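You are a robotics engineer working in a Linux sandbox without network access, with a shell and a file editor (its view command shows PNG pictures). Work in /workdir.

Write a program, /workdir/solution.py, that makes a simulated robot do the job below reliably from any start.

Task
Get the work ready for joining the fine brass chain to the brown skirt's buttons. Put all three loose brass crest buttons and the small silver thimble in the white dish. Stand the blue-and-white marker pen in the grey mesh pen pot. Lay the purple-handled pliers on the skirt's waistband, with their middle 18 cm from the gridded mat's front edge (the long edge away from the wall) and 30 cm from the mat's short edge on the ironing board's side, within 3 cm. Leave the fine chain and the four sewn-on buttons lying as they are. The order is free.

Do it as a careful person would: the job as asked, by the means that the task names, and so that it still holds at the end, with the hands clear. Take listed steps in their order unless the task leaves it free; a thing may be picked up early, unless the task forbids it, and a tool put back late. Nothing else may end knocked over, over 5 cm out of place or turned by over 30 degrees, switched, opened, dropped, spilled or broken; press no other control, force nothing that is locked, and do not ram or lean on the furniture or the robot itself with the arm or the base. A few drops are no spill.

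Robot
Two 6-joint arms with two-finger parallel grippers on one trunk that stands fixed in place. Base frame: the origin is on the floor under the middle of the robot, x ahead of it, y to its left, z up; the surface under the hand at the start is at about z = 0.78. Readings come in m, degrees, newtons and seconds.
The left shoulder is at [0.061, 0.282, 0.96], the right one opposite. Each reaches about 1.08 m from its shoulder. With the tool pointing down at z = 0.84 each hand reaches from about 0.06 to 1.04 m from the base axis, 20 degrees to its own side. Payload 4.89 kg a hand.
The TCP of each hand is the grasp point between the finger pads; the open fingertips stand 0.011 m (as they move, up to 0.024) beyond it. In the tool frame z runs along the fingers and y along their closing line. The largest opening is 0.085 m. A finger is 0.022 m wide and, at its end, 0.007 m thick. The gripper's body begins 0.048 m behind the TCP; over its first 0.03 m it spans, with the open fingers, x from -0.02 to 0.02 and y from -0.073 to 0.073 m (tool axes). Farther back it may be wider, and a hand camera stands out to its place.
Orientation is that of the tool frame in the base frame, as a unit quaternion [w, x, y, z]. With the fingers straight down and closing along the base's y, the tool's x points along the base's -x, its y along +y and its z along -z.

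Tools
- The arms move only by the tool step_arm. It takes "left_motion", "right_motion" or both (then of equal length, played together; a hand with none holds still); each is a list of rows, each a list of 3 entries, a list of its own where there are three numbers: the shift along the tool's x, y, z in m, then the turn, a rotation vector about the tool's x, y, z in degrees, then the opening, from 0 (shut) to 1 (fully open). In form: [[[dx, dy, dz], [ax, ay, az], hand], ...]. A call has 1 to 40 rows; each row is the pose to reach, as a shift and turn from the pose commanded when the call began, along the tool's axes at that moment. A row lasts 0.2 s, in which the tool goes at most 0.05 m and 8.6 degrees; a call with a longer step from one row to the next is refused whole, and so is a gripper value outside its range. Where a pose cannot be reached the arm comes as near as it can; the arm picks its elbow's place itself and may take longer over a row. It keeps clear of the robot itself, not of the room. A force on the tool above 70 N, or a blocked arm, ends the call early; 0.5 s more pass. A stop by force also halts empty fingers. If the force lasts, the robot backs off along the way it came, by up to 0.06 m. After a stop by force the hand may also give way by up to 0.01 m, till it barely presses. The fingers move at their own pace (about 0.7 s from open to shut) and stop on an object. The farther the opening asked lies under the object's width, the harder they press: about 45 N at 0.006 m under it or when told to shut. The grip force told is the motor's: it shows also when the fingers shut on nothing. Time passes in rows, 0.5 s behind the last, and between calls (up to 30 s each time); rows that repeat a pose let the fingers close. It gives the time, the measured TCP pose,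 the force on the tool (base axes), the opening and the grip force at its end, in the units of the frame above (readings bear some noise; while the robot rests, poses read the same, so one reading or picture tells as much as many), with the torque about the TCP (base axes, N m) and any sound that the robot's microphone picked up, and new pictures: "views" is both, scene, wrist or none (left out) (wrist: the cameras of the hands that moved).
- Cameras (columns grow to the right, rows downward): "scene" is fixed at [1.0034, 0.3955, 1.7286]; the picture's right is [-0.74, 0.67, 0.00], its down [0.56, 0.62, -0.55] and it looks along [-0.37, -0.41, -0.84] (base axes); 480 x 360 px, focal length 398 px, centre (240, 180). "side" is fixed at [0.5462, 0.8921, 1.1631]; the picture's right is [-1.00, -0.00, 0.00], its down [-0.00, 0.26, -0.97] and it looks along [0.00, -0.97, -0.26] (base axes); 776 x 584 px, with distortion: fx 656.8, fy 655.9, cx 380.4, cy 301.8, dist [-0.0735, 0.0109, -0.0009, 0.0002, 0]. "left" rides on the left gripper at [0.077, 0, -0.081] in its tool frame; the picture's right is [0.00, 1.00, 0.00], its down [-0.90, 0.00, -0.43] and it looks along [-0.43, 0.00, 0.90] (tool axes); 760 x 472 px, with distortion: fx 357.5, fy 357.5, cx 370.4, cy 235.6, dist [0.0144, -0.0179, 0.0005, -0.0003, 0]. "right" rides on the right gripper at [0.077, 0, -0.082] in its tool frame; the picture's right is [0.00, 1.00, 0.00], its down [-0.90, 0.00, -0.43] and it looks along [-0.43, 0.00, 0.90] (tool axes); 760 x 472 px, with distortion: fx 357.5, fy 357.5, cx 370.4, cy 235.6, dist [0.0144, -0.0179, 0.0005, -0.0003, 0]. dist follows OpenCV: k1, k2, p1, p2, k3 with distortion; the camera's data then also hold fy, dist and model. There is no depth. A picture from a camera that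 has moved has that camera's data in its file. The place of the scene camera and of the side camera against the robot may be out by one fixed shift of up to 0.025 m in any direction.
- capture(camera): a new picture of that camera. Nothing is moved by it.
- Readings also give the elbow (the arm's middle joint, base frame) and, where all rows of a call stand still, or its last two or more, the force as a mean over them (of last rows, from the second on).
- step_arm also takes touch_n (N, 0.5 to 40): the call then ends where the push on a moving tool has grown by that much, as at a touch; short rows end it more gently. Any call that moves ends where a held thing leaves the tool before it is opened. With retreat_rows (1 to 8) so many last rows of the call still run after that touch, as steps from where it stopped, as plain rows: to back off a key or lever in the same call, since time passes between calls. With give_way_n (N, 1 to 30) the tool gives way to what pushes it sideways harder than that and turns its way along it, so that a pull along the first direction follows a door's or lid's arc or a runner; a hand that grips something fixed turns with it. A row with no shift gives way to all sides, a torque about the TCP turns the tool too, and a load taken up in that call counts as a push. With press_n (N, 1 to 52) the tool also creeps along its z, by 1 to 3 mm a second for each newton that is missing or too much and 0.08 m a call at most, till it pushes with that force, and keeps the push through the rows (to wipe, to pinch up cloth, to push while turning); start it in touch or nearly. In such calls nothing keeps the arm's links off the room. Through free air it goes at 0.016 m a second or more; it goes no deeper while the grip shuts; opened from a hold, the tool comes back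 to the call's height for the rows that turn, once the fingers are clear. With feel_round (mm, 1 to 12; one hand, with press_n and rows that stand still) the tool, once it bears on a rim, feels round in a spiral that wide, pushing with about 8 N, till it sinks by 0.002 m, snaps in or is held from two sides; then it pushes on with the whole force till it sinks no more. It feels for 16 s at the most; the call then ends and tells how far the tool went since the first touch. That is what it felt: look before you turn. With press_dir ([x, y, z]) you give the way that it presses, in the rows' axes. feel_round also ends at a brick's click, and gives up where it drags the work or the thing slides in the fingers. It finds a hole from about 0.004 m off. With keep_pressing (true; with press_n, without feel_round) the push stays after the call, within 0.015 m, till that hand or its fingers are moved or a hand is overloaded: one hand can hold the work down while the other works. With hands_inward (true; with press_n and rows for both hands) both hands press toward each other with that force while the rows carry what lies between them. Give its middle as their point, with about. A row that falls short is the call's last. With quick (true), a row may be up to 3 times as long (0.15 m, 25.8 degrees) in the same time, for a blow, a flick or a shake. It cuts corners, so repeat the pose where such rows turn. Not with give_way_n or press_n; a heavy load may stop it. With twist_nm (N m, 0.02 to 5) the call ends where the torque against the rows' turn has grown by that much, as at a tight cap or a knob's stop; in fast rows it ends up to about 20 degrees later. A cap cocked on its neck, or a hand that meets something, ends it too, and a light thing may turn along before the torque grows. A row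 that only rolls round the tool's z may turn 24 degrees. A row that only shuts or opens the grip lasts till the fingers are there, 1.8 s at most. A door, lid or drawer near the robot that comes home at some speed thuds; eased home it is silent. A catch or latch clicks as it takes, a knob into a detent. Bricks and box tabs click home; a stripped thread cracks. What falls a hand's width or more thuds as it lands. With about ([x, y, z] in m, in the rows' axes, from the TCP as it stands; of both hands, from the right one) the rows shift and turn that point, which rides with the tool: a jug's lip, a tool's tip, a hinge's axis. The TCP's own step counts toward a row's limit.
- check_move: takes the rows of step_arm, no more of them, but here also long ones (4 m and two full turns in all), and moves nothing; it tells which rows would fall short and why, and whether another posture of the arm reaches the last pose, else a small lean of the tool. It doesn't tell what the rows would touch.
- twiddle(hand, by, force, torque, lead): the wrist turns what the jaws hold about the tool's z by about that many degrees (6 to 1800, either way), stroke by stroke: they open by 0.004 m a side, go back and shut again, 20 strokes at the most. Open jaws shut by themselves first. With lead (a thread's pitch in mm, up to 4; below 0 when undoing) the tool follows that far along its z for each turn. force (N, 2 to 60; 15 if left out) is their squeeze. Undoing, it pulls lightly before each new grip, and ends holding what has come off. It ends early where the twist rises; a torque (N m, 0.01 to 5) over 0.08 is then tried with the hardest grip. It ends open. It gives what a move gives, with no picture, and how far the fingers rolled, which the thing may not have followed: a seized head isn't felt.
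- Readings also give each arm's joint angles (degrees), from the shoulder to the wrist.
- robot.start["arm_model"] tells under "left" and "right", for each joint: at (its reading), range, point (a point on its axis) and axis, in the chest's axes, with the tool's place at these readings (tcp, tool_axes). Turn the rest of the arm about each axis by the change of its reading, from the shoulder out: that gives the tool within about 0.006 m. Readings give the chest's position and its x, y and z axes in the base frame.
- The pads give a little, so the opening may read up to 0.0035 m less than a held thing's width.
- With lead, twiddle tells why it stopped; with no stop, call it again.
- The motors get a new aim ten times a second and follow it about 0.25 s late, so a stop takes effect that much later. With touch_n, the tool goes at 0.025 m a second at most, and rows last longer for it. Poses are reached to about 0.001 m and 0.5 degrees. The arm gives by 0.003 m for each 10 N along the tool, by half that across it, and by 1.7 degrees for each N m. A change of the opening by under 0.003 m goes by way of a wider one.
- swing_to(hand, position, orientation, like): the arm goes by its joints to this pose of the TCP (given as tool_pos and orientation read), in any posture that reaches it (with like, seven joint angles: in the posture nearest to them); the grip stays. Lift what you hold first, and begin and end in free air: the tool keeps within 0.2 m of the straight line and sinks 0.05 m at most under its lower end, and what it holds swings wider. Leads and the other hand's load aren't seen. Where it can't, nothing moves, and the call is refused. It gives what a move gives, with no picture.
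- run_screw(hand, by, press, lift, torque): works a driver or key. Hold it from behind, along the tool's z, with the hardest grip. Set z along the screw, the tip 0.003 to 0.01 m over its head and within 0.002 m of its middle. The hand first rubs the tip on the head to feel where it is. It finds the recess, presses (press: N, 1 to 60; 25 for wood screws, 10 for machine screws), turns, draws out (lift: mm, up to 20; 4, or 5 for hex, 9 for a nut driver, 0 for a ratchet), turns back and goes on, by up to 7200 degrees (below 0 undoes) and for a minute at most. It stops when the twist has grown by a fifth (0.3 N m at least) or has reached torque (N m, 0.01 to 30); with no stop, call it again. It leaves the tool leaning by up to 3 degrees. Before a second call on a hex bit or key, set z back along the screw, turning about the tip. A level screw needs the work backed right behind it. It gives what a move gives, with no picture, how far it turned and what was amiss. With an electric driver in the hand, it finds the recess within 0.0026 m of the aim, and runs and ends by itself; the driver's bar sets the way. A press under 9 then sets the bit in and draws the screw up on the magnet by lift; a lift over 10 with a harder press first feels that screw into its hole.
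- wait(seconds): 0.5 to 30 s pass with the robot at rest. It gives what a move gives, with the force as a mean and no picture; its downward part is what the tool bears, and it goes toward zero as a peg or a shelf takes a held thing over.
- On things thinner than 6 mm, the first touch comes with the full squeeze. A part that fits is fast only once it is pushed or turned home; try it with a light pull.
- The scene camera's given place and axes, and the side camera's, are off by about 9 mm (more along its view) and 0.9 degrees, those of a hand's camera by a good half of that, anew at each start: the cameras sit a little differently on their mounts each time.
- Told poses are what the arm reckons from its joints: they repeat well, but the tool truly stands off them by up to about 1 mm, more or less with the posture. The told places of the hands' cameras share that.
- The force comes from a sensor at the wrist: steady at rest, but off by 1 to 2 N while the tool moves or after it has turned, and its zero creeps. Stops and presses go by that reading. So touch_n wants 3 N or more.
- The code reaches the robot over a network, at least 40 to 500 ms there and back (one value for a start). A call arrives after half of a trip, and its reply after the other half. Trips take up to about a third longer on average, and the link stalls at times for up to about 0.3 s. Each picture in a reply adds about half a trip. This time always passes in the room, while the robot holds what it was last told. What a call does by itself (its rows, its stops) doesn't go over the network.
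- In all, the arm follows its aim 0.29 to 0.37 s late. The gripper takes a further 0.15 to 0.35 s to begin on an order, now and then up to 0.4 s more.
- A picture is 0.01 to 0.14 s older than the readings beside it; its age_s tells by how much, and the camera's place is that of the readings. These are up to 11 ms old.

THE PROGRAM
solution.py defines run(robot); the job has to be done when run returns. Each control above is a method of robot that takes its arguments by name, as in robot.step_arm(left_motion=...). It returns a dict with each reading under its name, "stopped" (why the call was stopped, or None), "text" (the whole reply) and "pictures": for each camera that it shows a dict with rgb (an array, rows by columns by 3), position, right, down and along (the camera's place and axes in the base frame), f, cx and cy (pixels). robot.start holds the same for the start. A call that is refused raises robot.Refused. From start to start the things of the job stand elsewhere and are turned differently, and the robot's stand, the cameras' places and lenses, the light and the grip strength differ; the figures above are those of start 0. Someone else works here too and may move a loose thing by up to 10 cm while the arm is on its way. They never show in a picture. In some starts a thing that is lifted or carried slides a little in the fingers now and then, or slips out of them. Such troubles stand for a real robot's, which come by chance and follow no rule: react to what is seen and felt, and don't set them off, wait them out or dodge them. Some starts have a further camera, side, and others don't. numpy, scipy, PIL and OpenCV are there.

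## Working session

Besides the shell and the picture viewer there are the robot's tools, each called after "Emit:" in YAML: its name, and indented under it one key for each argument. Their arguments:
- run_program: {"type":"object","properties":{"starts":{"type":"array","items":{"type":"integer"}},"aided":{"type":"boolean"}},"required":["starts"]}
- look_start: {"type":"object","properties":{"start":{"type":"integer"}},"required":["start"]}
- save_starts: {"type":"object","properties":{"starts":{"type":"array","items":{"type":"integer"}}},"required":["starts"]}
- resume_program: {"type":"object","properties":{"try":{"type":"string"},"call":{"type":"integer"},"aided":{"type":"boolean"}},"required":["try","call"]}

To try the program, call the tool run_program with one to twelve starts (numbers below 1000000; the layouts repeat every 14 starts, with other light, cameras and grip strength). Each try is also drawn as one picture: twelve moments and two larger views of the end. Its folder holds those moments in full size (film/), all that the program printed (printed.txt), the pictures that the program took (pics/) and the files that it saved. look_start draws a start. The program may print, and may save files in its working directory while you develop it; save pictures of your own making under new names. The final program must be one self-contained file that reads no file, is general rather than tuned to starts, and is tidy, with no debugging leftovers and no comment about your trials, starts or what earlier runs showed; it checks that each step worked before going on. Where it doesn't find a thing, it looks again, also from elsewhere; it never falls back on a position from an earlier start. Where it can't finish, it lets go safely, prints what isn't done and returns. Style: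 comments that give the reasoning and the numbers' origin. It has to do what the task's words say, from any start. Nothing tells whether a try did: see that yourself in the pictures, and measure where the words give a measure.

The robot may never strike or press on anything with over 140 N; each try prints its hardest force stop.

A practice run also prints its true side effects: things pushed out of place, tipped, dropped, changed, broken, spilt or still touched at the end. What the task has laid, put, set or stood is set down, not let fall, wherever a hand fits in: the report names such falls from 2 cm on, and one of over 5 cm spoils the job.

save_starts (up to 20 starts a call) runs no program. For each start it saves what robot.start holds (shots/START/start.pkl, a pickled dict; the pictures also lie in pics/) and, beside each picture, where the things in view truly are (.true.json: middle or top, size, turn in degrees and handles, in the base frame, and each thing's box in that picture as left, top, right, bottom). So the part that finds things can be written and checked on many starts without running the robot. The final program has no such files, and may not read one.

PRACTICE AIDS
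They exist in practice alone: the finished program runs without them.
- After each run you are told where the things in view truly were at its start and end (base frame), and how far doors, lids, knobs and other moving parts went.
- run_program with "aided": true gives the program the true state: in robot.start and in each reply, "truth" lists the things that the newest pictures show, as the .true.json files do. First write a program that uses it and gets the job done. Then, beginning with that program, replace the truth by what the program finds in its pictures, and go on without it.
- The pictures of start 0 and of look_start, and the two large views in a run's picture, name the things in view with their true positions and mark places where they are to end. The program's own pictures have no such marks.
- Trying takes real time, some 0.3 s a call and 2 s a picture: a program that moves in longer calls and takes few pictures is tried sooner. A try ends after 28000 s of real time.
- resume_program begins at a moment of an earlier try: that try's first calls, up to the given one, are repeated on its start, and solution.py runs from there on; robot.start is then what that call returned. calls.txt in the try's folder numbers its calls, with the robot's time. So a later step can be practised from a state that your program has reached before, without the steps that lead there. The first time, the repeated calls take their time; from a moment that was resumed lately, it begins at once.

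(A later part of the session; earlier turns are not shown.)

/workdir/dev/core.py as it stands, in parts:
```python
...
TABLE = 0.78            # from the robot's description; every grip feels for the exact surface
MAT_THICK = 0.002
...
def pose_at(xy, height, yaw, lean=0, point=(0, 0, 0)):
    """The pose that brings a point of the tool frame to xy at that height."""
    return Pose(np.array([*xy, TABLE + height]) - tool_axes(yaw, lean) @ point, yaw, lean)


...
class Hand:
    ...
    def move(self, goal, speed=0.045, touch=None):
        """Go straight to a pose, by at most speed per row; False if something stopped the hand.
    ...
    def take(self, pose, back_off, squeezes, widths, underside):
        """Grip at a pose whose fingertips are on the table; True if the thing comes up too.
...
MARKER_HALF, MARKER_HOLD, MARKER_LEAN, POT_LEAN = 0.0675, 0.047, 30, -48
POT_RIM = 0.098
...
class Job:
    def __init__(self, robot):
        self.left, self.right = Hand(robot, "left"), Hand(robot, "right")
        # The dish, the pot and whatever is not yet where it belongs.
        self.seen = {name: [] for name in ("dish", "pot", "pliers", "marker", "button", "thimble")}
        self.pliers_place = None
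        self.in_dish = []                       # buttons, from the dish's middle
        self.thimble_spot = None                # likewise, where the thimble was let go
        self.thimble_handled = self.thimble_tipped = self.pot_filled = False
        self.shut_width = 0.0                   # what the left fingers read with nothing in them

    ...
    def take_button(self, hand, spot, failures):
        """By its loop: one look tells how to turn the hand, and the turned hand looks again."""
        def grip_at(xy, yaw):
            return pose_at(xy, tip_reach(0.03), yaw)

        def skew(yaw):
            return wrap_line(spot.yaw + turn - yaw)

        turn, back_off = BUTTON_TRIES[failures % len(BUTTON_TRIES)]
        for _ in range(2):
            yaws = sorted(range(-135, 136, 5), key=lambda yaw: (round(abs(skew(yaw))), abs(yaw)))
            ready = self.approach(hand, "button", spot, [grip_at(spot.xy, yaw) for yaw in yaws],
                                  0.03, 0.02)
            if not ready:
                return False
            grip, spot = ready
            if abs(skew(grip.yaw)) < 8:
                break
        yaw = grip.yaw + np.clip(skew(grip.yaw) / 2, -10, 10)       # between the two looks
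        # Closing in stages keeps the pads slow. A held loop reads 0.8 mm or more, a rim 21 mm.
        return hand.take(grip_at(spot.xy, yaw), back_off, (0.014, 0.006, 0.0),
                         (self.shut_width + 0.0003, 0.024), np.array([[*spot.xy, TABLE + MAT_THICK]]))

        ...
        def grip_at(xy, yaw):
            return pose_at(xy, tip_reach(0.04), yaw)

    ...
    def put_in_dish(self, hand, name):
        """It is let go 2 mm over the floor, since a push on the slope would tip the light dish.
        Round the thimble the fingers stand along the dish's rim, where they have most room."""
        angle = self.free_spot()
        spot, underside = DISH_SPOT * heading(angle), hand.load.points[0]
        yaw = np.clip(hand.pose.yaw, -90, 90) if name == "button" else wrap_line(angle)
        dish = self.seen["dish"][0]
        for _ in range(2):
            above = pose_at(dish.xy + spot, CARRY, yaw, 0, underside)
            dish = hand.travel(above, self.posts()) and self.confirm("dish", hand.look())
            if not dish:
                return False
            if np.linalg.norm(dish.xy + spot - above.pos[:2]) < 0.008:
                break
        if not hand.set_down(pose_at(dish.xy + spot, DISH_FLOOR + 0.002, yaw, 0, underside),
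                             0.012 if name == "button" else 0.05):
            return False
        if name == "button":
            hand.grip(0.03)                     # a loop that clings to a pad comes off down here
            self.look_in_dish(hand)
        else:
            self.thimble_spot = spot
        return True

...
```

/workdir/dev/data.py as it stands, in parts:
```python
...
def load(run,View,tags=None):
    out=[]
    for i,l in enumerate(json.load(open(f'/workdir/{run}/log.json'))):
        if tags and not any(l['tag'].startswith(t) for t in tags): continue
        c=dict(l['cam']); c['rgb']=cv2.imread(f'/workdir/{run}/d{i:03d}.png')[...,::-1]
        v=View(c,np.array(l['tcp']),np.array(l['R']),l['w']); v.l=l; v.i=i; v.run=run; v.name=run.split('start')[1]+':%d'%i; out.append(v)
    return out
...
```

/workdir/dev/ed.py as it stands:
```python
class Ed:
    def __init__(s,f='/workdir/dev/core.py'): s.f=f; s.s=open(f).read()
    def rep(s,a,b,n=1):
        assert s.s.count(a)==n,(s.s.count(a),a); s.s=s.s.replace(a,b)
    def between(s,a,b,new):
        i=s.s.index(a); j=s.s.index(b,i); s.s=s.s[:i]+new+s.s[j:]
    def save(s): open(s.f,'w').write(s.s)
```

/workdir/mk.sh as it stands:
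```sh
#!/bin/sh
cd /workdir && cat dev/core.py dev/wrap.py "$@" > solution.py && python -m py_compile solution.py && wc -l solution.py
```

Emit:
run_program:
  starts: [45,38,40,39,41,46]
  aided: true

```text
start 45: the program ran to its end; ended at 510 s after 318 calls; force stops 0; side effects: none; picture: runs/027_start45/film.png
truly, at the start (base frame, m): spare crest button middle [0.78, 0.3, 0.785], turned -70.0 degrees; white dish middle [0.554, 0.273, 0.79], turned -140.0 degrees; spare crest button middle [0.765, 0.26, 0.785], turned 40.0 degrees; spare crest button middle [0.835, 0.31, 0.785], turned -150.0 degrees; thimble middle [0.688, 0.483, 0.791], turned 101.0 degrees; fabric marker middle [0.579, -0.11, 0.789], turned 170.0 degrees; pen pot middle [0.512, -0.369, 0.829], turned -10.0 degrees; chain-nose pliers middle [0.628, -0.002, 0.784], turned 0.0 degrees; gathered skirt middle [0.992, -0.105, 0.786], its own corners [[0.848, 0.048, 0.789], [0.864, -0.261, 0.788], [1.247, -0.377, 0.783], [1.24, 0.156, 0.783]], 100% lying open; fine brass chain middle [0.918, -0.038, 0.788]; chain-nose pliers grip middle [0.626, 0.019, 0.783], turned to 17.0 degrees (shut 17.0, open 0.0)
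truly, at the end (base frame, m): spare crest button middle [0.553, 0.291, 0.787], turned -70.0 degrees; white dish middle [0.554, 0.273, 0.79], turned -140.0 degrees; spare crest button middle [0.535, 0.273, 0.787], turned 37.0 degrees; spare crest button middle [0.551, 0.257, 0.787], turned -150.0 degrees; thimble middle [0.568, 0.275, 0.792], turned 84.0 degrees; fabric marker middle [0.579, -0.11, 0.789], turned 170.0 degrees; pen pot middle [0.512, -0.369, 0.829], turned -10.0 degrees; chain-nose pliers middle [0.628, -0.002, 0.784], turned 0.0 degrees; gathered skirt middle [0.992, -0.105, 0.786], its own corners [[0.848, 0.048, 0.789], [0.864, -0.261, 0.788], [1.247, -0.377, 0.783], [1.24, 0.156, 0.783]], 100% lying open; fine brass chain middle [0.918, -0.038, 0.788]; chain-nose pliers grip middle [0.626, 0.019, 0.783], turned to 17.0 degrees (shut 17.0, open 0.0); thread spool middle [0.92, 0.455, 0.801], turned -90.0 degrees; marking chalk middle [0.973, 0.283, 0.786], turned -70.0 degrees
truly, parts that move: chain-nose pliers grip turns from 17 (shut) to 0 (open) degrees: 17 at the start, 17 to 17 on the way, 17 at the end; ring side turns from 0 (shut) to -30 (open) degrees: -0 at the start, -0 to -0 on the way, -0 at the end; ring side turns from 0 (shut) to -30 (open) degrees: 0 at the start, 0 to 0 on the way, 0 at the end; ring side turns from 0 (shut) to -30 (open) degrees: -0 at the start, -0 to -0 on the way, -0 at the end; ring side turns from 0 (shut) to -30 (open) degrees: 0 at the start, 0 to 0 on the way, 0 at the end
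True True
ALL ALL g+ [but tilt 180] back near g+ dis+ g+ dis+ g- g- g- g+ dis+ BUT?+ g+ [thi tilt 96] back near g+ [thi tilt 96] back near g+ [thi tilt 96] back near g+ dis+ THI?+ t=509

start 38: the program ran to its end; ended at 506 s after 272 calls; force stops 0; side effects: none; picture: runs/027_start38/film.png
truly, at the start (base frame, m): spare crest button middle [0.73, 0.25, 0.785], turned -70.0 degrees; white dish middle [0.519, 0.124, 0.79], turned 80.0 degrees; spare crest button middle [0.715, 0.21, 0.785], turned 40.0 degrees; spare crest button middle [0.785, 0.26, 0.785], turned -150.0 degrees; thimble middle [0.563, 0.281, 0.791], turned -158.0 degrees; fabric marker middle [0.626, -0.185, 0.789], turned -104.0 degrees; pen pot middle [0.436, -0.18, 0.829], turned -3.0 degrees; chain-nose pliers middle [0.571, -0.085, 0.784], turned 0.0 degrees; gathered skirt middle [0.942, -0.155, 0.786], its own corners [[0.798, -0.002, 0.789], [0.814, -0.311, 0.788], [1.197, -0.427, 0.783], [1.19, 0.106, 0.783]], 100% lying open; fine brass chain middle [0.868, -0.088, 0.788]; chain-nose pliers grip middle [0.569, -0.064, 0.783], turned to 17.0 degrees (shut 17.0, open 0.0)
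truly, at the end (base frame, m): spare crest button middle [0.517, 0.143, 0.787], turned -71.0 degrees; white dish middle [0.519, 0.124, 0.79], turned 80.0 degrees; spare crest button middle [0.53, 0.127, 0.787], turned 50.0 degrees; spare crest button middle [0.517, 0.109, 0.787], turned -152.0 degrees; thimble middle [0.5, 0.125, 0.792], turned -51.0 degrees; fabric marker middle [0.626, -0.185, 0.789], turned -104.0 degrees; pen pot middle [0.436, -0.18, 0.829], turned -3.0 degrees; chain-nose pliers middle [0.571, -0.085, 0.784], turned 0.0 degrees; gathered skirt middle [0.942, -0.155, 0.786], its own corners [[0.798, -0.002, 0.789], [0.814, -0.311, 0.788], [1.197, -0.427, 0.783], [1.19, 0.106, 0.783]], 100% lying open; fine brass chain middle [0.868, -0.088, 0.788]; chain-nose pliers grip middle [0.569, -0.064, 0.783], turned to 17.0 degrees (shut 17.0, open 0.0); sewn crest button middle [0.82, -0.111, 0.786], turned -89.0 degrees; sewn crest button middle [0.855, -0.109, 0.786], turned -58.0 degrees; marking chalk middle [0.923, 0.233, 0.786], turned -70.0 degrees; thread spool middle [0.87, 0.405, 0.801], turned -90.0 degrees; sewn crest button middle [0.827, -0.205, 0.787], turned -93.0 degrees
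truly, parts that move: chain-nose pliers grip turns from 17 (shut) to 0 (open) degrees: 17 at the start, 17 to 17 on the way, 17 at the end; ring side turns from 0 (shut) to -30 (open) degrees: 0 at the start, 0 to 0 on the way, 0 at the end; ring side turns from 0 (shut) to -30 (open) degrees: -0 at the start, -0 to -0 on the way, -0 at the end
True True
ALL ALL g+ [but tilt 180] back near g+ dis+ g+ dis+ g+ dis+ BUT?+ g+ [thi tilt 96] back near g+ [thi tilt 96] back near g+ [thi tilt 96] back near g+ dis+ THI?+ t=505

start 40: the program ran to its end; ended at 467 s after 308 calls; force stops 0; side effects: none; picture: runs/027_start40/film.png
truly, at the start (base frame, m): spare crest button middle [0.73, 0.2, 0.785], turned -70.0 degrees; white dish middle [0.59, 0.092, 0.79], turned 21.0 degrees; spare crest button middle [0.715, 0.16, 0.785], turned 40.0 degrees; spare crest button middle [0.785, 0.21, 0.785], turned -150.0 degrees; thimble middle [0.531, 0.375, 0.791], turned 169.0 degrees; fabric marker middle [0.481, -0.229, 0.789], turned 13.0 degrees; pen pot middle [0.548, -0.496, 0.829], turned 68.0 degrees; chain-nose pliers middle [0.59, -0.103, 0.784], turned 0.0 degrees; gathered skirt middle [0.942, -0.205, 0.786], its own corners [[0.798, -0.052, 0.789], [0.814, -0.362, 0.788], [1.197, -0.477, 0.783], [1.19, 0.055, 0.783]], 100% lying open; fine brass chain middle [0.868, -0.138, 0.788]; chain-nose pliers grip middle [0.588, -0.082, 0.783], turned to 17.0 degrees (shut 17.0, open 0.0)
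truly, at the end (base frame, m): spare crest button middle [0.589, 0.077, 0.787], turned -72.0 degrees; white dish middle [0.59, 0.092, 0.79], turned 21.0 degrees; spare crest button middle [0.588, 0.109, 0.787], turned 39.0 degrees; spare crest button middle [0.604, 0.092, 0.787], turned -134.0 degrees; thimble middle [0.57, 0.092, 0.792], turned 83.0 degrees; fabric marker middle [0.481, -0.229, 0.789], turned 13.0 degrees; pen pot middle [0.548, -0.496, 0.829], turned 68.0 degrees; chain-nose pliers middle [0.59, -0.103, 0.784], turned 0.0 degrees; gathered skirt middle [0.942, -0.205, 0.786], its own corners [[0.798, -0.052, 0.789], [0.814, -0.362, 0.788], [1.197, -0.477, 0.783], [1.19, 0.055, 0.783]], 100% lying open; fine brass chain middle [0.868, -0.138, 0.788]; chain-nose pliers grip middle [0.588, -0.082, 0.783], turned to 17.0 degrees (shut 17.0, open 0.0); marking chalk middle [0.923, 0.183, 0.786], turned -70.0 degrees; sewn crest button middle [0.82, -0.161, 0.786], turned -89.0 degrees; sewn crest button middle [0.855, -0.16, 0.786], turned -58.0 degrees; thread spool middle [0.883, 0.352, 0.801], turned -92.0 degrees; sewn crest button middle [0.827, -0.255, 0.787], turned -93.0 degrees
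truly, parts that move: chain-nose pliers grip turns from 17 (shut) to 0 (open) degrees: 17 at the start, 17 to 17 on the way, 17 at the end; ring side turns from 0 (shut) to -30 (open) degrees: -0 at the start, -0 to -0 on the way, -0 at the end; ring side turns from 0 (shut) to -30 (open) degrees: 0 at the start, 0 to 0 on the way, 0 at the end
True True
ALL ALL g+ [but tilt 180] back near g+ dis+ g+ dis+ g+ dis+ BUT?+ g+ [thi tilt 96] back near g+ [thi tilt 96] back near g+ [thi tilt 96] back near g+ dis+ THI?+ t=466

start 39: the program ran to its end; ended at 444 s after 411 calls; force stops 0; side effects: none; picture: runs/027_start39/film.png
truly, at the start (base frame, m): spare crest button middle [0.73, 0.2, 0.785], turned -70.0 degrees; white dish middle [0.543, 0.063, 0.79], turned -41.0 degrees; spare crest button middle [0.715, 0.16, 0.785], turned 40.0 degrees; spare crest button middle [0.785, 0.21, 0.785], turned -150.0 degrees; thimble middle [0.624, 0.184, 0.791], turned -34.0 degrees; fabric marker middle [0.598, -0.26, 0.789], turned 129.0 degrees; pen pot middle [0.616, -0.534, 0.829], turned -30.0 degrees; chain-nose pliers middle [0.62, -0.151, 0.784], turned 0.0 degrees; gathered skirt middle [0.942, -0.205, 0.786], its own corners [[0.798, -0.052, 0.789], [0.814, -0.362, 0.788], [1.197, -0.477, 0.783], [1.19, 0.055, 0.783]], 100% lying open; fine brass chain middle [0.868, -0.138, 0.788]; chain-nose pliers grip middle [0.618, -0.13, 0.783], turned to 17.0 degrees (shut 17.0, open 0.0)
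truly, at the end (base frame, m): spare crest button middle [0.542, 0.048, 0.787], turned -70.0 degrees; white dish middle [0.543, 0.063, 0.79], turned -41.0 degrees; spare crest button middle [0.523, 0.064, 0.787], turned 36.0 degrees; spare crest button middle [0.544, 0.077, 0.787], turned -164.0 degrees; thimble middle [0.558, 0.062, 0.792], turned -87.0 degrees; fabric marker middle [0.598, -0.26, 0.789], turned 129.0 degrees; pen pot middle [0.616, -0.534, 0.829], turned -30.0 degrees; chain-nose pliers middle [0.62, -0.151, 0.784], turned 0.0 degrees; gathered skirt middle [0.942, -0.205, 0.786], its own corners [[0.798, -0.052, 0.789], [0.814, -0.362, 0.788], [1.197, -0.477, 0.783], [1.19, 0.055, 0.783]], 100% lying open; fine brass chain middle [0.868, -0.138, 0.788]; chain-nose pliers grip middle [0.618, -0.13, 0.783], turned to 17.0 degrees (shut 17.0, open 0.0); sewn crest button middle [0.82, -0.161, 0.786], turned -89.0 degrees; sewn crest button middle [0.855, -0.16, 0.786], turned -58.0 degrees; marking chalk middle [0.923, 0.183, 0.786], turned -70.0 degrees; sewn crest button middle [0.827, -0.255, 0.787], turned -93.0 degrees; thread spool middle [0.87, 0.355, 0.801], turned -90.0 degrees
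truly, parts that move: chain-nose pliers grip turns from 17 (shut) to 0 (open) degrees: 17 at the start, 17 to 17 on the way, 17 at the end; ring side turns from 0 (shut) to -30 (open) degrees: -0 at the start, -0 to -0 on the way, -0 at the end
True True
ALL ALL g+ [but tilt 180] back near g+ dis+ g+ dis+ g+ dis+ BUT?+ g+ [thi tilt 96] back near g+ [thi tilt 96] back near g+ [thi tilt 96] back near g+ dis+ THI?+ t=443

start 41: the program ran to its end; ended at 490 s after 339 calls; force stops 0; side effects: none; picture: runs/027_start41/film.png
truly, at the start (base frame, m): spare crest button middle [0.78, 0.3, 0.785], turned -70.0 degrees; white dish middle [0.603, 0.15, 0.79], turned 139.0 degrees; spare crest button middle [0.765, 0.26, 0.785], turned 40.0 degrees; spare crest button middle [0.835, 0.31, 0.785], turned -150.0 degrees; thimble middle [0.476, 0.35, 0.791], turned 102.0 degrees; fabric marker middle [0.576, -0.128, 0.789], turned -4.0 degrees; pen pot middle [0.546, -0.216, 0.829], turned -37.0 degrees; chain-nose pliers middle [0.584, 0.003, 0.784], turned 0.0 degrees; gathered skirt middle [0.992, -0.105, 0.786], its own corners [[0.848, 0.048, 0.789], [0.864, -0.261, 0.788], [1.247, -0.377, 0.783], [1.24, 0.156, 0.783]], 100% lying open; fine brass chain middle [0.918, -0.038, 0.788]; chain-nose pliers grip middle [0.582, 0.024, 0.783], turned to 17.0 degrees (shut 17.0, open 0.0)
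truly, at the end (base frame, m): spare crest button middle [0.585, 0.149, 0.787], turned -71.0 degrees; white dish middle [0.603, 0.15, 0.79], turned 139.0 degrees; spare crest button middle [0.602, 0.166, 0.787], turned 39.0 degrees; spare crest button middle [0.602, 0.134, 0.787], turned -150.0 degrees; thimble middle [0.62, 0.15, 0.792], turned 81.0 degrees; fabric marker middle [0.576, -0.128, 0.789], turned -4.0 degrees; pen pot middle [0.546, -0.216, 0.829], turned -37.0 degrees; chain-nose pliers middle [0.584, 0.003, 0.784], turned 0.0 degrees; gathered skirt middle [0.992, -0.105, 0.786], its own corners [[0.848, 0.048, 0.789], [0.864, -0.261, 0.788], [1.247, -0.377, 0.783], [1.24, 0.156, 0.783]], 100% lying open; fine brass chain middle [0.918, -0.038, 0.788]; chain-nose pliers grip middle [0.582, 0.024, 0.783], turned to 17.0 degrees (shut 17.0, open 0.0); sewn crest button middle [0.87, -0.061, 0.786], turned -89.0 degrees; sewn crest button middle [0.905, -0.059, 0.786], turned -58.0 degrees; marking chalk middle [0.973, 0.283, 0.786], turned -70.0 degrees; sewn crest button middle [0.877, -0.155, 0.787], turned -93.0 degrees; sewn crest button middle [0.911, -0.154, 0.786], turned -97.0 degrees
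truly, parts that move: chain-nose pliers grip turns from 17 (shut) to 0 (open) degrees: 17 at the start, 17 to 17 on the way, 17 at the end; ring side turns from 0 (shut) to -30 (open) degrees: 0 at the start, 0 to 0 on the way, 0 at the end; ring side turns from 0 (shut) to -30 (open) degrees: -0 at the start, -0 to -0 on the way, -0 at the end; ring side turns from 0 (shut) to -30 (open) degrees: 0 at the start, 0 to 0 on the way, 0 at the end; ring side turns from 0 (shut) to -30 (open) degrees: 0 at the start, 0 to 0 on the way, 0 at the end
True True
ALL ALL g+ [but tilt 180] back near g+ dis+ g+ dis+ g- g- g- g- g+ dis+ BUT?+ g+ [thi tilt 0] back near g+ [thi tilt 96] back near g+ [thi tilt 96] back near g+ dis+ THI?+ t=490

start 46: the program ran to its end; ended at 427 s after 274 calls; force stops 0; side effects: none; picture: runs/027_start46/film.png
truly, at the start (base frame, m): spare crest button middle [0.78, 0.25, 0.785], turned -70.0 degrees; white dish middle [0.62, 0.301, 0.79], turned 178.0 degrees; spare crest button middle [0.765, 0.21, 0.785], turned 40.0 degrees; spare crest button middle [0.835, 0.26, 0.785], turned -150.0 degrees; thimble middle [0.594, 0.074, 0.791], turned -11.0 degrees; fabric marker middle [0.542, -0.274, 0.789], turned -67.0 degrees; pen pot middle [0.647, -0.32, 0.829], turned -101.0 degrees; chain-nose pliers middle [0.636, -0.055, 0.784], turned 0.0 degrees; gathered skirt middle [0.992, -0.155, 0.786], its own corners [[0.848, -0.002, 0.789], [0.864, -0.312, 0.788], [1.247, -0.427, 0.783], [1.24, 0.105, 0.783]], 100% lying open; fine brass chain middle [0.918, -0.088, 0.788]; chain-nose pliers grip middle [0.634, -0.034, 0.783], turned to 17.0 degrees (shut 17.0, open 0.0)
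truly, at the end (base frame, m): spare crest button middle [0.618, 0.319, 0.787], turned -69.0 degrees; white dish middle [0.62, 0.301, 0.79], turned 178.0 degrees; spare crest button middle [0.632, 0.304, 0.787], turned 34.0 degrees; spare crest button middle [0.62, 0.284, 0.787], turned -150.0 degrees; thimble middle [0.605, 0.301, 0.792], turned -83.0 degrees; fabric marker middle [0.542, -0.274, 0.789], turned -67.0 degrees; pen pot middle [0.647, -0.32, 0.829], turned -101.0 degrees; chain-nose pliers middle [0.636, -0.055, 0.784], turned 0.0 degrees; gathered skirt middle [0.992, -0.155, 0.786], its own corners [[0.848, -0.002, 0.789], [0.864, -0.312, 0.788], [1.247, -0.427, 0.783], [1.24, 0.105, 0.783]], 100% lying open; fine brass chain middle [0.918, -0.088, 0.788]; thread spool middle [0.92, 0.405, 0.801], turned -90.0 degrees; marking chalk middle [0.973, 0.233, 0.786], turned -70.0 degrees; chain-nose pliers grip middle [0.634, -0.034, 0.783], turned to 17.0 degrees (shut 17.0, open 0.0); thread spool middle [0.98, 0.41, 0.801], turned -90.0 degrees; notebook middle [0.87, 0.57, 0.786], turned -84.0 degrees
truly, parts that move: chain-nose pliers grip turns from 17 (shut) to 0 (open) degrees: 17 at the start, 17 to 17 on the way, 17 at the end; ring side turns from 0 (shut) to -30 (open) degrees: 0 at the start, 0 to 0 on the way, 0 at the end; ring side turns from 0 (shut) to -30 (open) degrees: -0 at the start, -0 to -0 on the way, -0 at the end
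True True
ALL ALL g+ [but tilt 180] back near g+ dis+ g+ dis+ g+ dis+ BUT?+ g+ [thi tilt 96] back near g+ [thi tilt 96] back near g+ [thi tilt 96] back near g+ dis+ THI?+ t=427
```

```bash
cd /workdir; python - <<'E'
import json
T=json.load(open('runs/027_start40/log.json'))
for i,l in enumerate(T):
    s=[t['centre'][:2] for t in l['truth'] if t['name']=='thread spool']
    if s: print(i,l['tag'][:28],[round(x,2) for x in l['tcp']],s)
E
for r in 027_start41 027_start45 026_start44 026_start40; do echo $r; grep -E "TRUE spare|> take (True|False)|> approach \[" runs/$r/events.txt | cut -c1-130 | sed -n 9,34p; done
```

```text
7 survey<search_all<survey [0.6, 0.52, 1.1] [[0.87, 0.355]]
10 survey<search_all<survey [0.66, 0.2, 1.0] [[0.87, 0.355], [0.93, 0.36]]
11 survey<search_all<survey [0.66, 0.36, 1.0] [[0.87, 0.355], [0.93, 0.36]]
12 survey<search_all<survey [0.78, 0.46, 1.02] [[0.87, 0.355], [0.93, 0.36]]
13 survey<search_all<survey [0.76, 0.22, 1.0] [[0.87, 0.355], [0.93, 0.36]]
14 approach<take_button<carry_o [0.79, 0.21, 0.82] [[0.87, 0.355], [0.93, 0.36]]
15 approach<take_button<carry_o [0.78, 0.21, 0.82] [[0.87, 0.355], [0.93, 0.36]]
16 search_near<carry_out<_run [0.73, 0.23, 0.99] [[0.883, 0.352], [0.93, 0.36]]
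17 search_near<carry_out<_run [0.75, 0.26, 0.99] [[0.883, 0.352], [0.93, 0.36]]
18 search_near<carry_out<_run [0.73, 0.29, 0.99] [[0.883, 0.352], [0.93, 0.36]]
19 approach<take_button<carry_o [0.71, 0.16, 0.82] [[0.883, 0.352], [0.93, 0.36]]
20 approach<take_button<carry_o [0.71, 0.16, 0.82] [[0.883, 0.352], [0.93, 0.36]]
21 put_in_dish<_put2<<lambda> [0.59, 0.11, 0.84] [[0.883, 0.352], [0.93, 0.36]]
22 look_in_dish<put_in_dish<_pu [0.61, 0.11, 0.89] [[0.883, 0.352], [0.93, 0.36]]
23 approach<take_button<carry_o [0.73, 0.2, 0.82] [[0.883, 0.352], [0.93, 0.36]]
24 approach<take_button<carry_o [0.73, 0.2, 0.82] [[0.883, 0.352], [0.93, 0.36]]
25 put_in_dish<_put2<<lambda> [0.59, 0.08, 0.84] [[0.883, 0.352]]
26 look_in_dish<put_in_dish<_pu [0.59, 0.06, 0.89] [[0.883, 0.352]]
27 approach<take_button<carry_o [0.69, 0.24, 0.82] [[0.883, 0.352], [0.93, 0.36]]
28 approach<take_button<carry_o [0.69, 0.24, 0.82] [[0.883, 0.352], [0.93, 0.36]]
29 put_in_dish<_put2<<lambda> [0.61, 0.09, 0.84] [[0.883, 0.352]]
30 look_in_dish<put_in_dish<_pu [0.61, 0.12, 0.89] [[0.883, 0.352], [0.93, 0.36]]
31 look_in_dish<buttons_done<ca [0.61, 0.12, 0.89] [[0.883, 0.352], [0.93, 0.36]]
32 approach<take_thimble<carry_ [0.53, 0.38, 0.84] [[0.883, 0.352], [0.93, 0.36]]
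33 search_near<carry_out<_run [0.53, 0.35, 0.99] [[0.883, 0.352], [0.93, 0.36]]
34 search_near<carry_out<_run [0.55, 0.38, 0.99] [[0.883, 0.352], [0.93, 0.36]]
35 search_near<carry_out<_run [0.53, 0.41, 0.99] [[0.883, 0.352], [0.93, 0.36]]
36 search_near<carry_out<_run [0.57, 0.36, 0.99] [[0.883, 0.352], [0.93, 0.36]]
37 search_near<carry_out<_run [0.59, 0.39, 0.99] [[0.883, 0.352], [0.93, 0.36]]
38 search_near<carry_out<_run [0.57, 0.41, 0.99] [[0.883, 0.352], [0.93, 0.36]]
39 search_near<carry_out<_run [0.55, 0.35, 0.99] [[0.883, 0.352], [0.93, 0.36]]
40 search_near<carry_out<_run [0.57, 0.38, 0.99] [[0.883, 0.352], [0.93, 0.36]]
41 search_near<carry_out<_run [0.55, 0.41, 0.99] [[0.883, 0.352], [0.93, 0.36]]
42 put_in_dish<_put2<<lambda> [0.57, 0.09, 0.83] [[0.883, 0.352]]
43 look_in_dish<thimble_done<ca [0.62, 0.09, 0.89] [[0.883, 0.352]]
027_start41
 195.4     -> approach [P(0.8334,0.3101,0.8035,0,0) S(0.8335,0.3103,33|0.51)] 
 197.8     -> approach [P(0.8335,0.3103,0.8035,35,0) S(0.8333,0.3101,34|0.50)] 
 197.8    TRUE spare crest button [0.835, 0.31, 0.785] -150.0 180 rel=4
 208.3     -> take True w=0.0012
 231.7     -> approach [P(0.7118,0.3175,0.8035,0,0) S(0.7139,0.3172,88|0.33)] 
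 236.0     -> approach [P(0.7139,0.3172,0.8035,-90,0) S(0.7127,0.3200,-79|0.44)] 
 236.0    TRUE spare crest button [0.714, 0.317, 0.783] -67.0 180 rel=-17
 246.2     -> take False w=0.0300
 248.2     -> approach [P(0.7127,0.3200,0.8035,-80,0) S(0.7119,0.3192,-78|0.44)] 
 248.2    TRUE spare crest button [0.714, 0.318, 0.783] -68.0 180 rel=-11
 258.7     -> take False w=0.0300
 261.6     -> approach [P(0.7119,0.3192,0.8035,-50,0) S(0.7108,0.3191,-54|0.46)] 
 263.6     -> approach [P(0.7108,0.3191,0.8035,-25,0) S(0.7100,0.3185,-58|0.39)] 
 263.6    TRUE spare crest button [0.713, 0.318, 0.783] -69.0 180 rel=41
 274.0     -> take False w=0.0300
 277.9     -> approach [P(0.7100,0.3185,0.8035,-85,0) S(0.7120,0.3198,-76|0.45)] 
 284.9     -> approach [P(0.7120,0.3198,0.8035,75,0) S(0.7108,0.3166,-62|0.44)] 
 284.9    TRUE spare crest button [0.713, 0.318, 0.783] -66.0 180 rel=-32
 295.8     -> take False w=0.0300
 302.9     -> approach [P(0.7108,0.3166,0.8035,-60,0) S(0.7101,0.3196,-84|0.43)] 
 304.9     -> approach [P(0.7101,0.3196,0.8035,-85,0) S(0.7108,0.3201,-88|0.42)] 
 304.9    TRUE spare crest button [0.712, 0.318, 0.783] -68.0 180 rel=-18
 314.0     -> take True w=0.0012
 338.7     -> approach [P(0.4742,0.3506,0.8023,0,0) S(0.4736,0.3502,0|0.59)] 
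 346.7     -> take True w=0.0160
 380.2     -> approach [P(0.4915,0.3958,0.8023,0,0) S(0.4910,0.3958,0|0.64)] 
027_start45
 214.0     -> approach [P(0.8344,0.3096,0.8035,0,0) S(0.8343,0.3101,37|0.53)] 
 216.8     -> approach [P(0.8343,0.3101,0.8035,35,0) S(0.8348,0.3100,30|0.55)] 
 216.8    TRUE spare crest button [0.835, 0.31, 0.785] -150.0 180 rel=2
 228.2     -> take True w=0.0008
 254.2     -> approach [P(0.7113,0.2895,0.8035,0,0) S(0.7082,0.2888,20|0.36)] 
 256.3     -> approach [P(0.7082,0.2888,0.8035,20,0) S(0.7100,0.2889,50|0.42)] 
 256.3    TRUE spare crest button [0.712, 0.289, 0.783] 41.0 180 rel=-11
 268.6     -> take False w=0.0300
 271.5     -> approach [P(0.7100,0.2889,0.8035,50,0) S(0.7098,0.2896,39|0.46)] 
 273.3     -> approach [P(0.7098,0.2896,0.8035,40,0) S(0.7099,0.2897,39|0.43)] 
 273.3    TRUE spare crest button [0.711, 0.291, 0.783] 40.0 180 rel=-0
 284.7     -> take False w=0.0300
 287.8     -> approach [P(0.7099,0.2897,0.8035,65,0) S(0.7100,0.2897,49|0.49)] 
 289.6     -> approach [P(0.7100,0.2897,0.8035,75,0) S(0.7100,0.2898,43|0.53)] 
 289.6    TRUE spare crest button [0.711, 0.291, 0.783] 40.0 180 rel=33
 301.3     -> take False w=0.0300
 305.7     -> approach [P(0.7100,0.2898,0.8035,15,0) S(0.7116,0.2887,52|0.45)] 
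 307.5     -> approach [P(0.7116,0.2887,0.8035,25,0) S(0.7113,0.2882,43|0.43)] 
 307.5    TRUE spare crest button [0.711, 0.291, 0.783] 40.0 180 rel=-20
 319.1     -> take True w=0.0015
 345.3     -> approach [P(0.6864,0.4824,0.8023,0,0) S(0.6866,0.4825,0|0.71)] 
 355.4     -> take True w=0.0160
 391.4     -> approach [P(0.7046,0.4517,0.8023,0,0) S(0.7046,0.4517,0|0.66)] 
 401.4     -> take True w=0.0181
 438.5     -> approach [P(0.7125,0.4383,0.8023,20,0) S(0.7125,0.4383,20|0.61)] 
 448.1     -> take True w=0.0181
026_start44
 199.8     -> approach [P(0.8358,0.2596,0.8035,25,0) S(0.8367,0.2588,29|0.53)] 
 199.8    TRUE spare crest button [0.835, 0.259, 0.785] -150.0 180 rel=-3
 210.7     -> take True w=0.0007
 236.9     -> approach [P(0.7657,0.2100,0.8035,0,0) S(0.7653,0.2095,31|0.56)] 
 239.5     -> approach [P(0.7653,0.2095,0.8035,30,0) S(0.7695,0.2077,-62|0.50)] 
 239.5    TRUE spare crest button [0.765, 0.21, 0.785] 40.0 180 rel=0
 248.6     -> take True w=0.0115
 273.1     -> approach [P(0.7145,0.2396,0.8035,0,0) S(0.7168,0.2396,-77|0.37)] 
 277.5     -> approach [P(0.7168,0.2396,0.8035,-75,0) S(0.7136,0.2400,-70|0.51)] 
 277.5    TRUE spare crest button [0.714, 0.24, 0.783] -60.0 180 rel=-13
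 288.8     -> take False w=0.0299
 291.0     -> approach [P(0.7136,0.2400,0.8035,-70,0) S(0.7134,0.2403,-68|0.51)] 
 291.0    TRUE spare crest button [0.714, 0.24, 0.783] -60.0 180 rel=-9
 302.4     -> take False w=0.0299
 305.8     -> approach [P(0.7134,0.2403,0.8035,-40,0) S(0.7132,0.2397,-75|0.46)] 
 305.8    TRUE spare crest button [0.714, 0.24, 0.783] -61.0 180 rel=17
 317.1     -> take False w=0.0299
 323.8     -> approach [P(0.7132,0.2397,0.8035,75,0) S(0.7140,0.2391,-59|0.49)] 
 331.1     -> approach [P(0.7140,0.2391,0.8035,-85,0) S(0.7141,0.2403,-58|0.57)] 
 331.1    TRUE spare crest button [0.714, 0.24, 0.783] -60.0 180 rel=-25
 342.4     -> take False w=0.0299
 345.5     -> approach [P(0.7141,0.2403,0.8035,-60,0) S(0.7143,0.2405,-82|0.47)] 
 347.6     -> approach [P(0.7143,0.2405,0.8035,-80,0) S(0.7141,0.2405,-68|0.56)] 
 347.6    TRUE spare crest button [0.714, 0.24, 0.783] -61.0 180 rel=-13
 358.0     -> take True w=0.0011
 385.1     -> approach [P(0.5292,0.5304,0.8023,0,0) S(0.5292,0.5303,0|0.70)] 
026_start40
 217.3     -> approach [P(0.7144,0.1599,0.8035,0,0) S(0.7143,0.1595,68|0.58)] 
 221.6     -> approach [P(0.7143,0.1595,0.8035,70,0) S(0.7174,0.1577,-63|0.59)] 
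 221.6    TRUE spare crest button [0.715, 0.16, 0.785] 40.0 180 rel=40
 232.0     -> take True w=0.0012
 256.9     -> approach [P(0.6590,0.1831,0.8035,0,0) S(0.6606,0.1826,74|0.36)] 
 261.4     -> approach [P(0.6606,0.1826,0.8035,75,0) S(0.6581,0.1815,-75|0.41)] 
 261.4    TRUE spare crest button [0.66, 0.183, 0.783] -67.0 180 rel=-28
 273.1     -> take False w=0.0299
 281.4     -> approach [P(0.6581,0.1815,0.8035,-75,0) S(0.6572,0.1845,-69|0.43)] 
 281.4    TRUE spare crest button [0.658, 0.183, 0.783] -67.0 180 rel=-5
 292.7     -> take False w=0.0299
 296.3     -> approach [P(0.6572,0.1845,0.8035,-40,0) S(0.6554,0.1831,-48|0.37)] 
 298.6     -> approach [P(0.6554,0.1831,0.8035,-20,0) S(0.6551,0.1838,-57|0.37)] 
 298.6    TRUE spare crest button [0.658, 0.183, 0.783] -67.0 180 rel=42
 310.7     -> take False w=0.0299
 315.3     -> approach [P(0.6551,0.1838,0.8035,-85,0) S(0.6567,0.1839,-69|0.48)] 
 323.1     -> approach [P(0.6567,0.1839,0.8035,85,0) S(0.6566,0.1814,-85|0.44)] 
 323.1    TRUE spare crest button [0.658, 0.182, 0.783] -61.0 180 rel=-43
 335.0     -> take False w=0.0299
 343.3     -> approach [P(0.6566,0.1814,0.8035,-85,0) S(0.6569,0.1835,-72|0.49)] 
 345.4     -> approach [P(0.6569,0.1835,0.8035,-70,0) S(0.6569,0.1836,-89|0.46)] 
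 345.4    TRUE spare crest button [0.658, 0.182, 0.783] -61.0 180 rel=-19
 357.5     -> take True w=0.0015
 383.5     -> approach [P(0.5301,0.3752,0.8023,0,0) S(0.5300,0.3745,0|0.66)] 
 393.4     -> take True w=0.0163
 431.6     -> approach [P(0.5122,0.3725,0.8023,5,0) S(0.5122,0.3725,-2|0.72)] 
```

```bash
cd /workdir; awk 'length>100{print FILENAME": "FNR": "length": "$0}' dev/core.py; python -m pyflakes dev/core.py 2>&1 | head; sed -n '/def note/,/def search_near/p;/def approach/,/def take_button/p;/def take_thimble/,/def take_pliers/p' dev/core.py
```

```text
dev/core.py: 88: 101:     """The inner cells of a map that beat all within 12 mm (no two things are nearer), best first."""
dev/core.py: 290: 101:     """Edge directions as vectors of doubled angle: about 1 long for a clear edge, less for grain."""
dev/core.py: 704: 101: # Leaning 48 degrees the other way then hangs it 12 degrees off upright, the camera clear of the pot.
dev/core.py: 726: 101:         shapes = {"dish": [(0, 0.051, 0.021)] + [(0, 0.03, 0.027)] * (self.thimble_spot is not None),
dev/core.py: 772: 103:         """Survey the hand's half; where a thing doesn't show for sure, go closer to what may be it."""
dev/core.py: 784: 101:         """The dish or the pot as a view shows it; None if it has left, and is to be searched for."""
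dev/core.py: 858: 102:                          (self.shut_width + 0.0003, 0.024), np.array([[*spot.xy, TABLE + MAT_THICK]]))
dev/core.py: 985: 102:             if not pot or not hand.move(pose_at(pot.xy, POT_RIM + 0.025, yaw, POT_LEAN, foot), 0.025):
python3.13: No module named pyflakes
    def note(self, name, views, lo, hi):
        """Replace what is known of a kind of thing between lo and hi by what the views show."""
        kept = [spot for spot in self.seen[name] if (spot.xy < lo).any() or (spot.xy > hi).any()]
        self.seen[name] = []
        found = [spot for spot in find(views, name, lo, hi) if not self.belongs(name, spot)]
        if name == "thimble":
            found = list(filter(self.lies_alone, found))
            self.thimble_tipped = not found and self.thimble_handled
            if self.thimble_tipped:
                found = list(filter(self.lies_alone, find_tipped_thimble(views, lo, hi)))
        self.seen[name] = (found + kept)[:BUTTONS if name == "button" else 1]

    def lies_alone(self, spot):
        """Bits of bigger things, and of the table's edge, can look much like the thimble."""
        place = self.pliers_place
        if place and (place.xy - spot.xy) @ heading(place.yaw) > FROM_FRONT + BARE_STRIP:
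            return False
        return all(np.hypot(*(spot.xy - post[:2])) > post[2] for post in self.posts())

    def search_near(self, hand, name, xy):
    def approach(self, hand, name, spot, grips, opening, above):
        """Go above the best of the grips and look; gives it and where the thing now is, or None.

        grips come in the order of preference; 5 mm of room for the open hand is enough.
        """
        points, others = hand_points(opening), self.posts(but=spot)
        rooms = [min(clearance(grip, points, others), 0.005) for grip in grips]
        ranked = sorted(zip(rooms, grips), key=lambda pair: -round(pair[0], 3))
        grip = next((grip for room, grip in ranked if room > -0.001
                     and hand.reaches(*hand.route(raised(grip, above), others), grip)), None)
        hand.opening = opening
        if grip is None or not hand.travel(raised(grip, above), others):
            self.search_near(hand, name, spot.xy)
            return None
        if name == "thimble" and self.thimble_tipped:
            return grip, spot                   # from this near, its outline is too skewed to go by
        view = hand.look()
        found = find([view], name, *window(spot.xy, 0.016))
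        if name == "button":
            found = [button._replace(yaw=loop_direction(view, button.xy)) for button in found]
        self.seen[name] = found[:1] + [other for other in self.seen[name] if other is not spot]
        if not found:
            self.search_near(hand, name, spot.xy)
            return None
        turned = abs(wrap(found[0].yaw - spot.yaw)) > 10 and name in FLAT
        if turned or np.linalg.norm(found[0].xy - spot.xy) > 0.007:
            return None                         # the grip was chosen for another place
        return grip, found[0]

    def take_button(self, hand, spot, failures):
    def take_thimble(self, hand, spot, failures):
        def grip_at(xy, yaw):
            return pose_at(xy, tip_reach(0.04), yaw)

        if self.thimble_tipped:                 # across it if there is room
            yaws = [wrap(spot.yaw + turn) for turn in (0, 180, 90, 270)]
            yaws = sorted(yaws[:2], key=abs) + yaws[2:]
        else:
            yaws = sorted(range(-90, 91, 15), key=lambda yaw: abs(yaw - wrap_line(45 * failures)))
        # The fingertips are to pass over the buttons in the dish. But once it has been handled it
        # may lie on its side, and then they must get under its middle.
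        back_off = 0.003 if self.thimble_handled else 0.009
        ready = self.approach(hand, "thimble", spot, [grip_at(spot.xy, yaw) for yaw in yaws],
                              0.04, 0.035)
        if not ready:
            return False
        grip, spot = ready
        self.thimble_handled = True
        taken = hand.take(grip_at(spot.xy, grip.yaw), back_off, (0.025, 0.010), (0.012, 0.025),
                          np.array([[*spot.xy, TABLE]]))
        if not taken:
            self.search_near(hand, "thimble", spot.xy)
        return taken

    def take_pliers(self, hand, spot, failures):
```

```bash
cd /workdir; python - <<'E'
import sys; sys.path.insert(0,'dev')
from ed import Ed
e=Ed()
e.rep('''"""The inner cells of a map that beat all within 12 mm (no two things are nearer), best first."""''','''"""A map's inner cells that beat all within 12 mm (no two things are nearer), best first."""''')
e.rep('''"""Edge directions as vectors of doubled angle: about 1 long for a clear edge, less for grain."""''','''"""Edge directions as vectors of doubled angle: about 1 long for a clear edge, 0 for none."""''')
e.rep('''# Leaning 48 degrees the other way then hangs it 12 degrees off upright, the camera clear of the pot.''','''# Leaning 48 degrees the other way hangs it 12 degrees off upright, the camera clear of the pot.''')
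e.rep('''        shapes = {"dish": [(0, 0.051, 0.021)] + [(0, 0.03, 0.027)] * (self.thimble_spot is not None),''','''        shapes = {"dish": [(0, 0.051, 0.021)] + [(0, 0.03, 0.027)] * self.thimble_put,''')
e.rep('''        self.thimble_spot = None                # likewise, where the thimble was let go
        self.thimble_handled = self.thimble_tipped = self.pot_filled = False''','''        self.thimble_handled = self.thimble_tipped = self.thimble_put = self.pot_filled = False''')
e.rep("            self.thimble_spot = spot\n","            self.thimble_put = True\n")
e.rep('''"""Survey the hand's half; where a thing doesn't show for sure, go closer to what may be it."""''','''"""Survey the hand's half; if a thing doesn't show for sure, go closer to what may be it."""'''.replace("go closer to what may be it","look closer at likely spots"))
e.rep('''"""The dish or the pot as a view shows it; None if it has left, and is to be searched for."""''','''"""The dish or the pot as a view shows it; None if it has left and must be searched for."""''')
e.rep('''        return hand.take(grip_at(spot.xy, yaw), back_off, (0.014, 0.006, 0.0),
                         (self.shut_width + 0.0003, 0.024), np.array([[*spot.xy, TABLE + MAT_THICK]]))''','''        widths = (self.shut_width + 0.0003, 0.024)
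        return hand.take(grip_at(spot.xy, yaw), back_off, (0.014, 0.006, 0.0), widths,
                         np.array([[*spot.xy, TABLE + MAT_THICK]]))''')
e.rep('''            if not pot or not hand.move(pose_at(pot.xy, POT_RIM + 0.025, yaw, POT_LEAN, foot), 0.025):
                return False
''','''            if not pot:
                return False
            if not hand.move(pose_at(pot.xy, POT_RIM + 0.025, yaw, POT_LEAN, foot), 0.025):
                return False
''')
e.save()
E
grep -n thimble_spot dev/core.py; awk 'length>100{print FILENAME": "FNR": "length": "$0}' dev/core.py; ./mk.sh
```

```text
1223 solution.py
```

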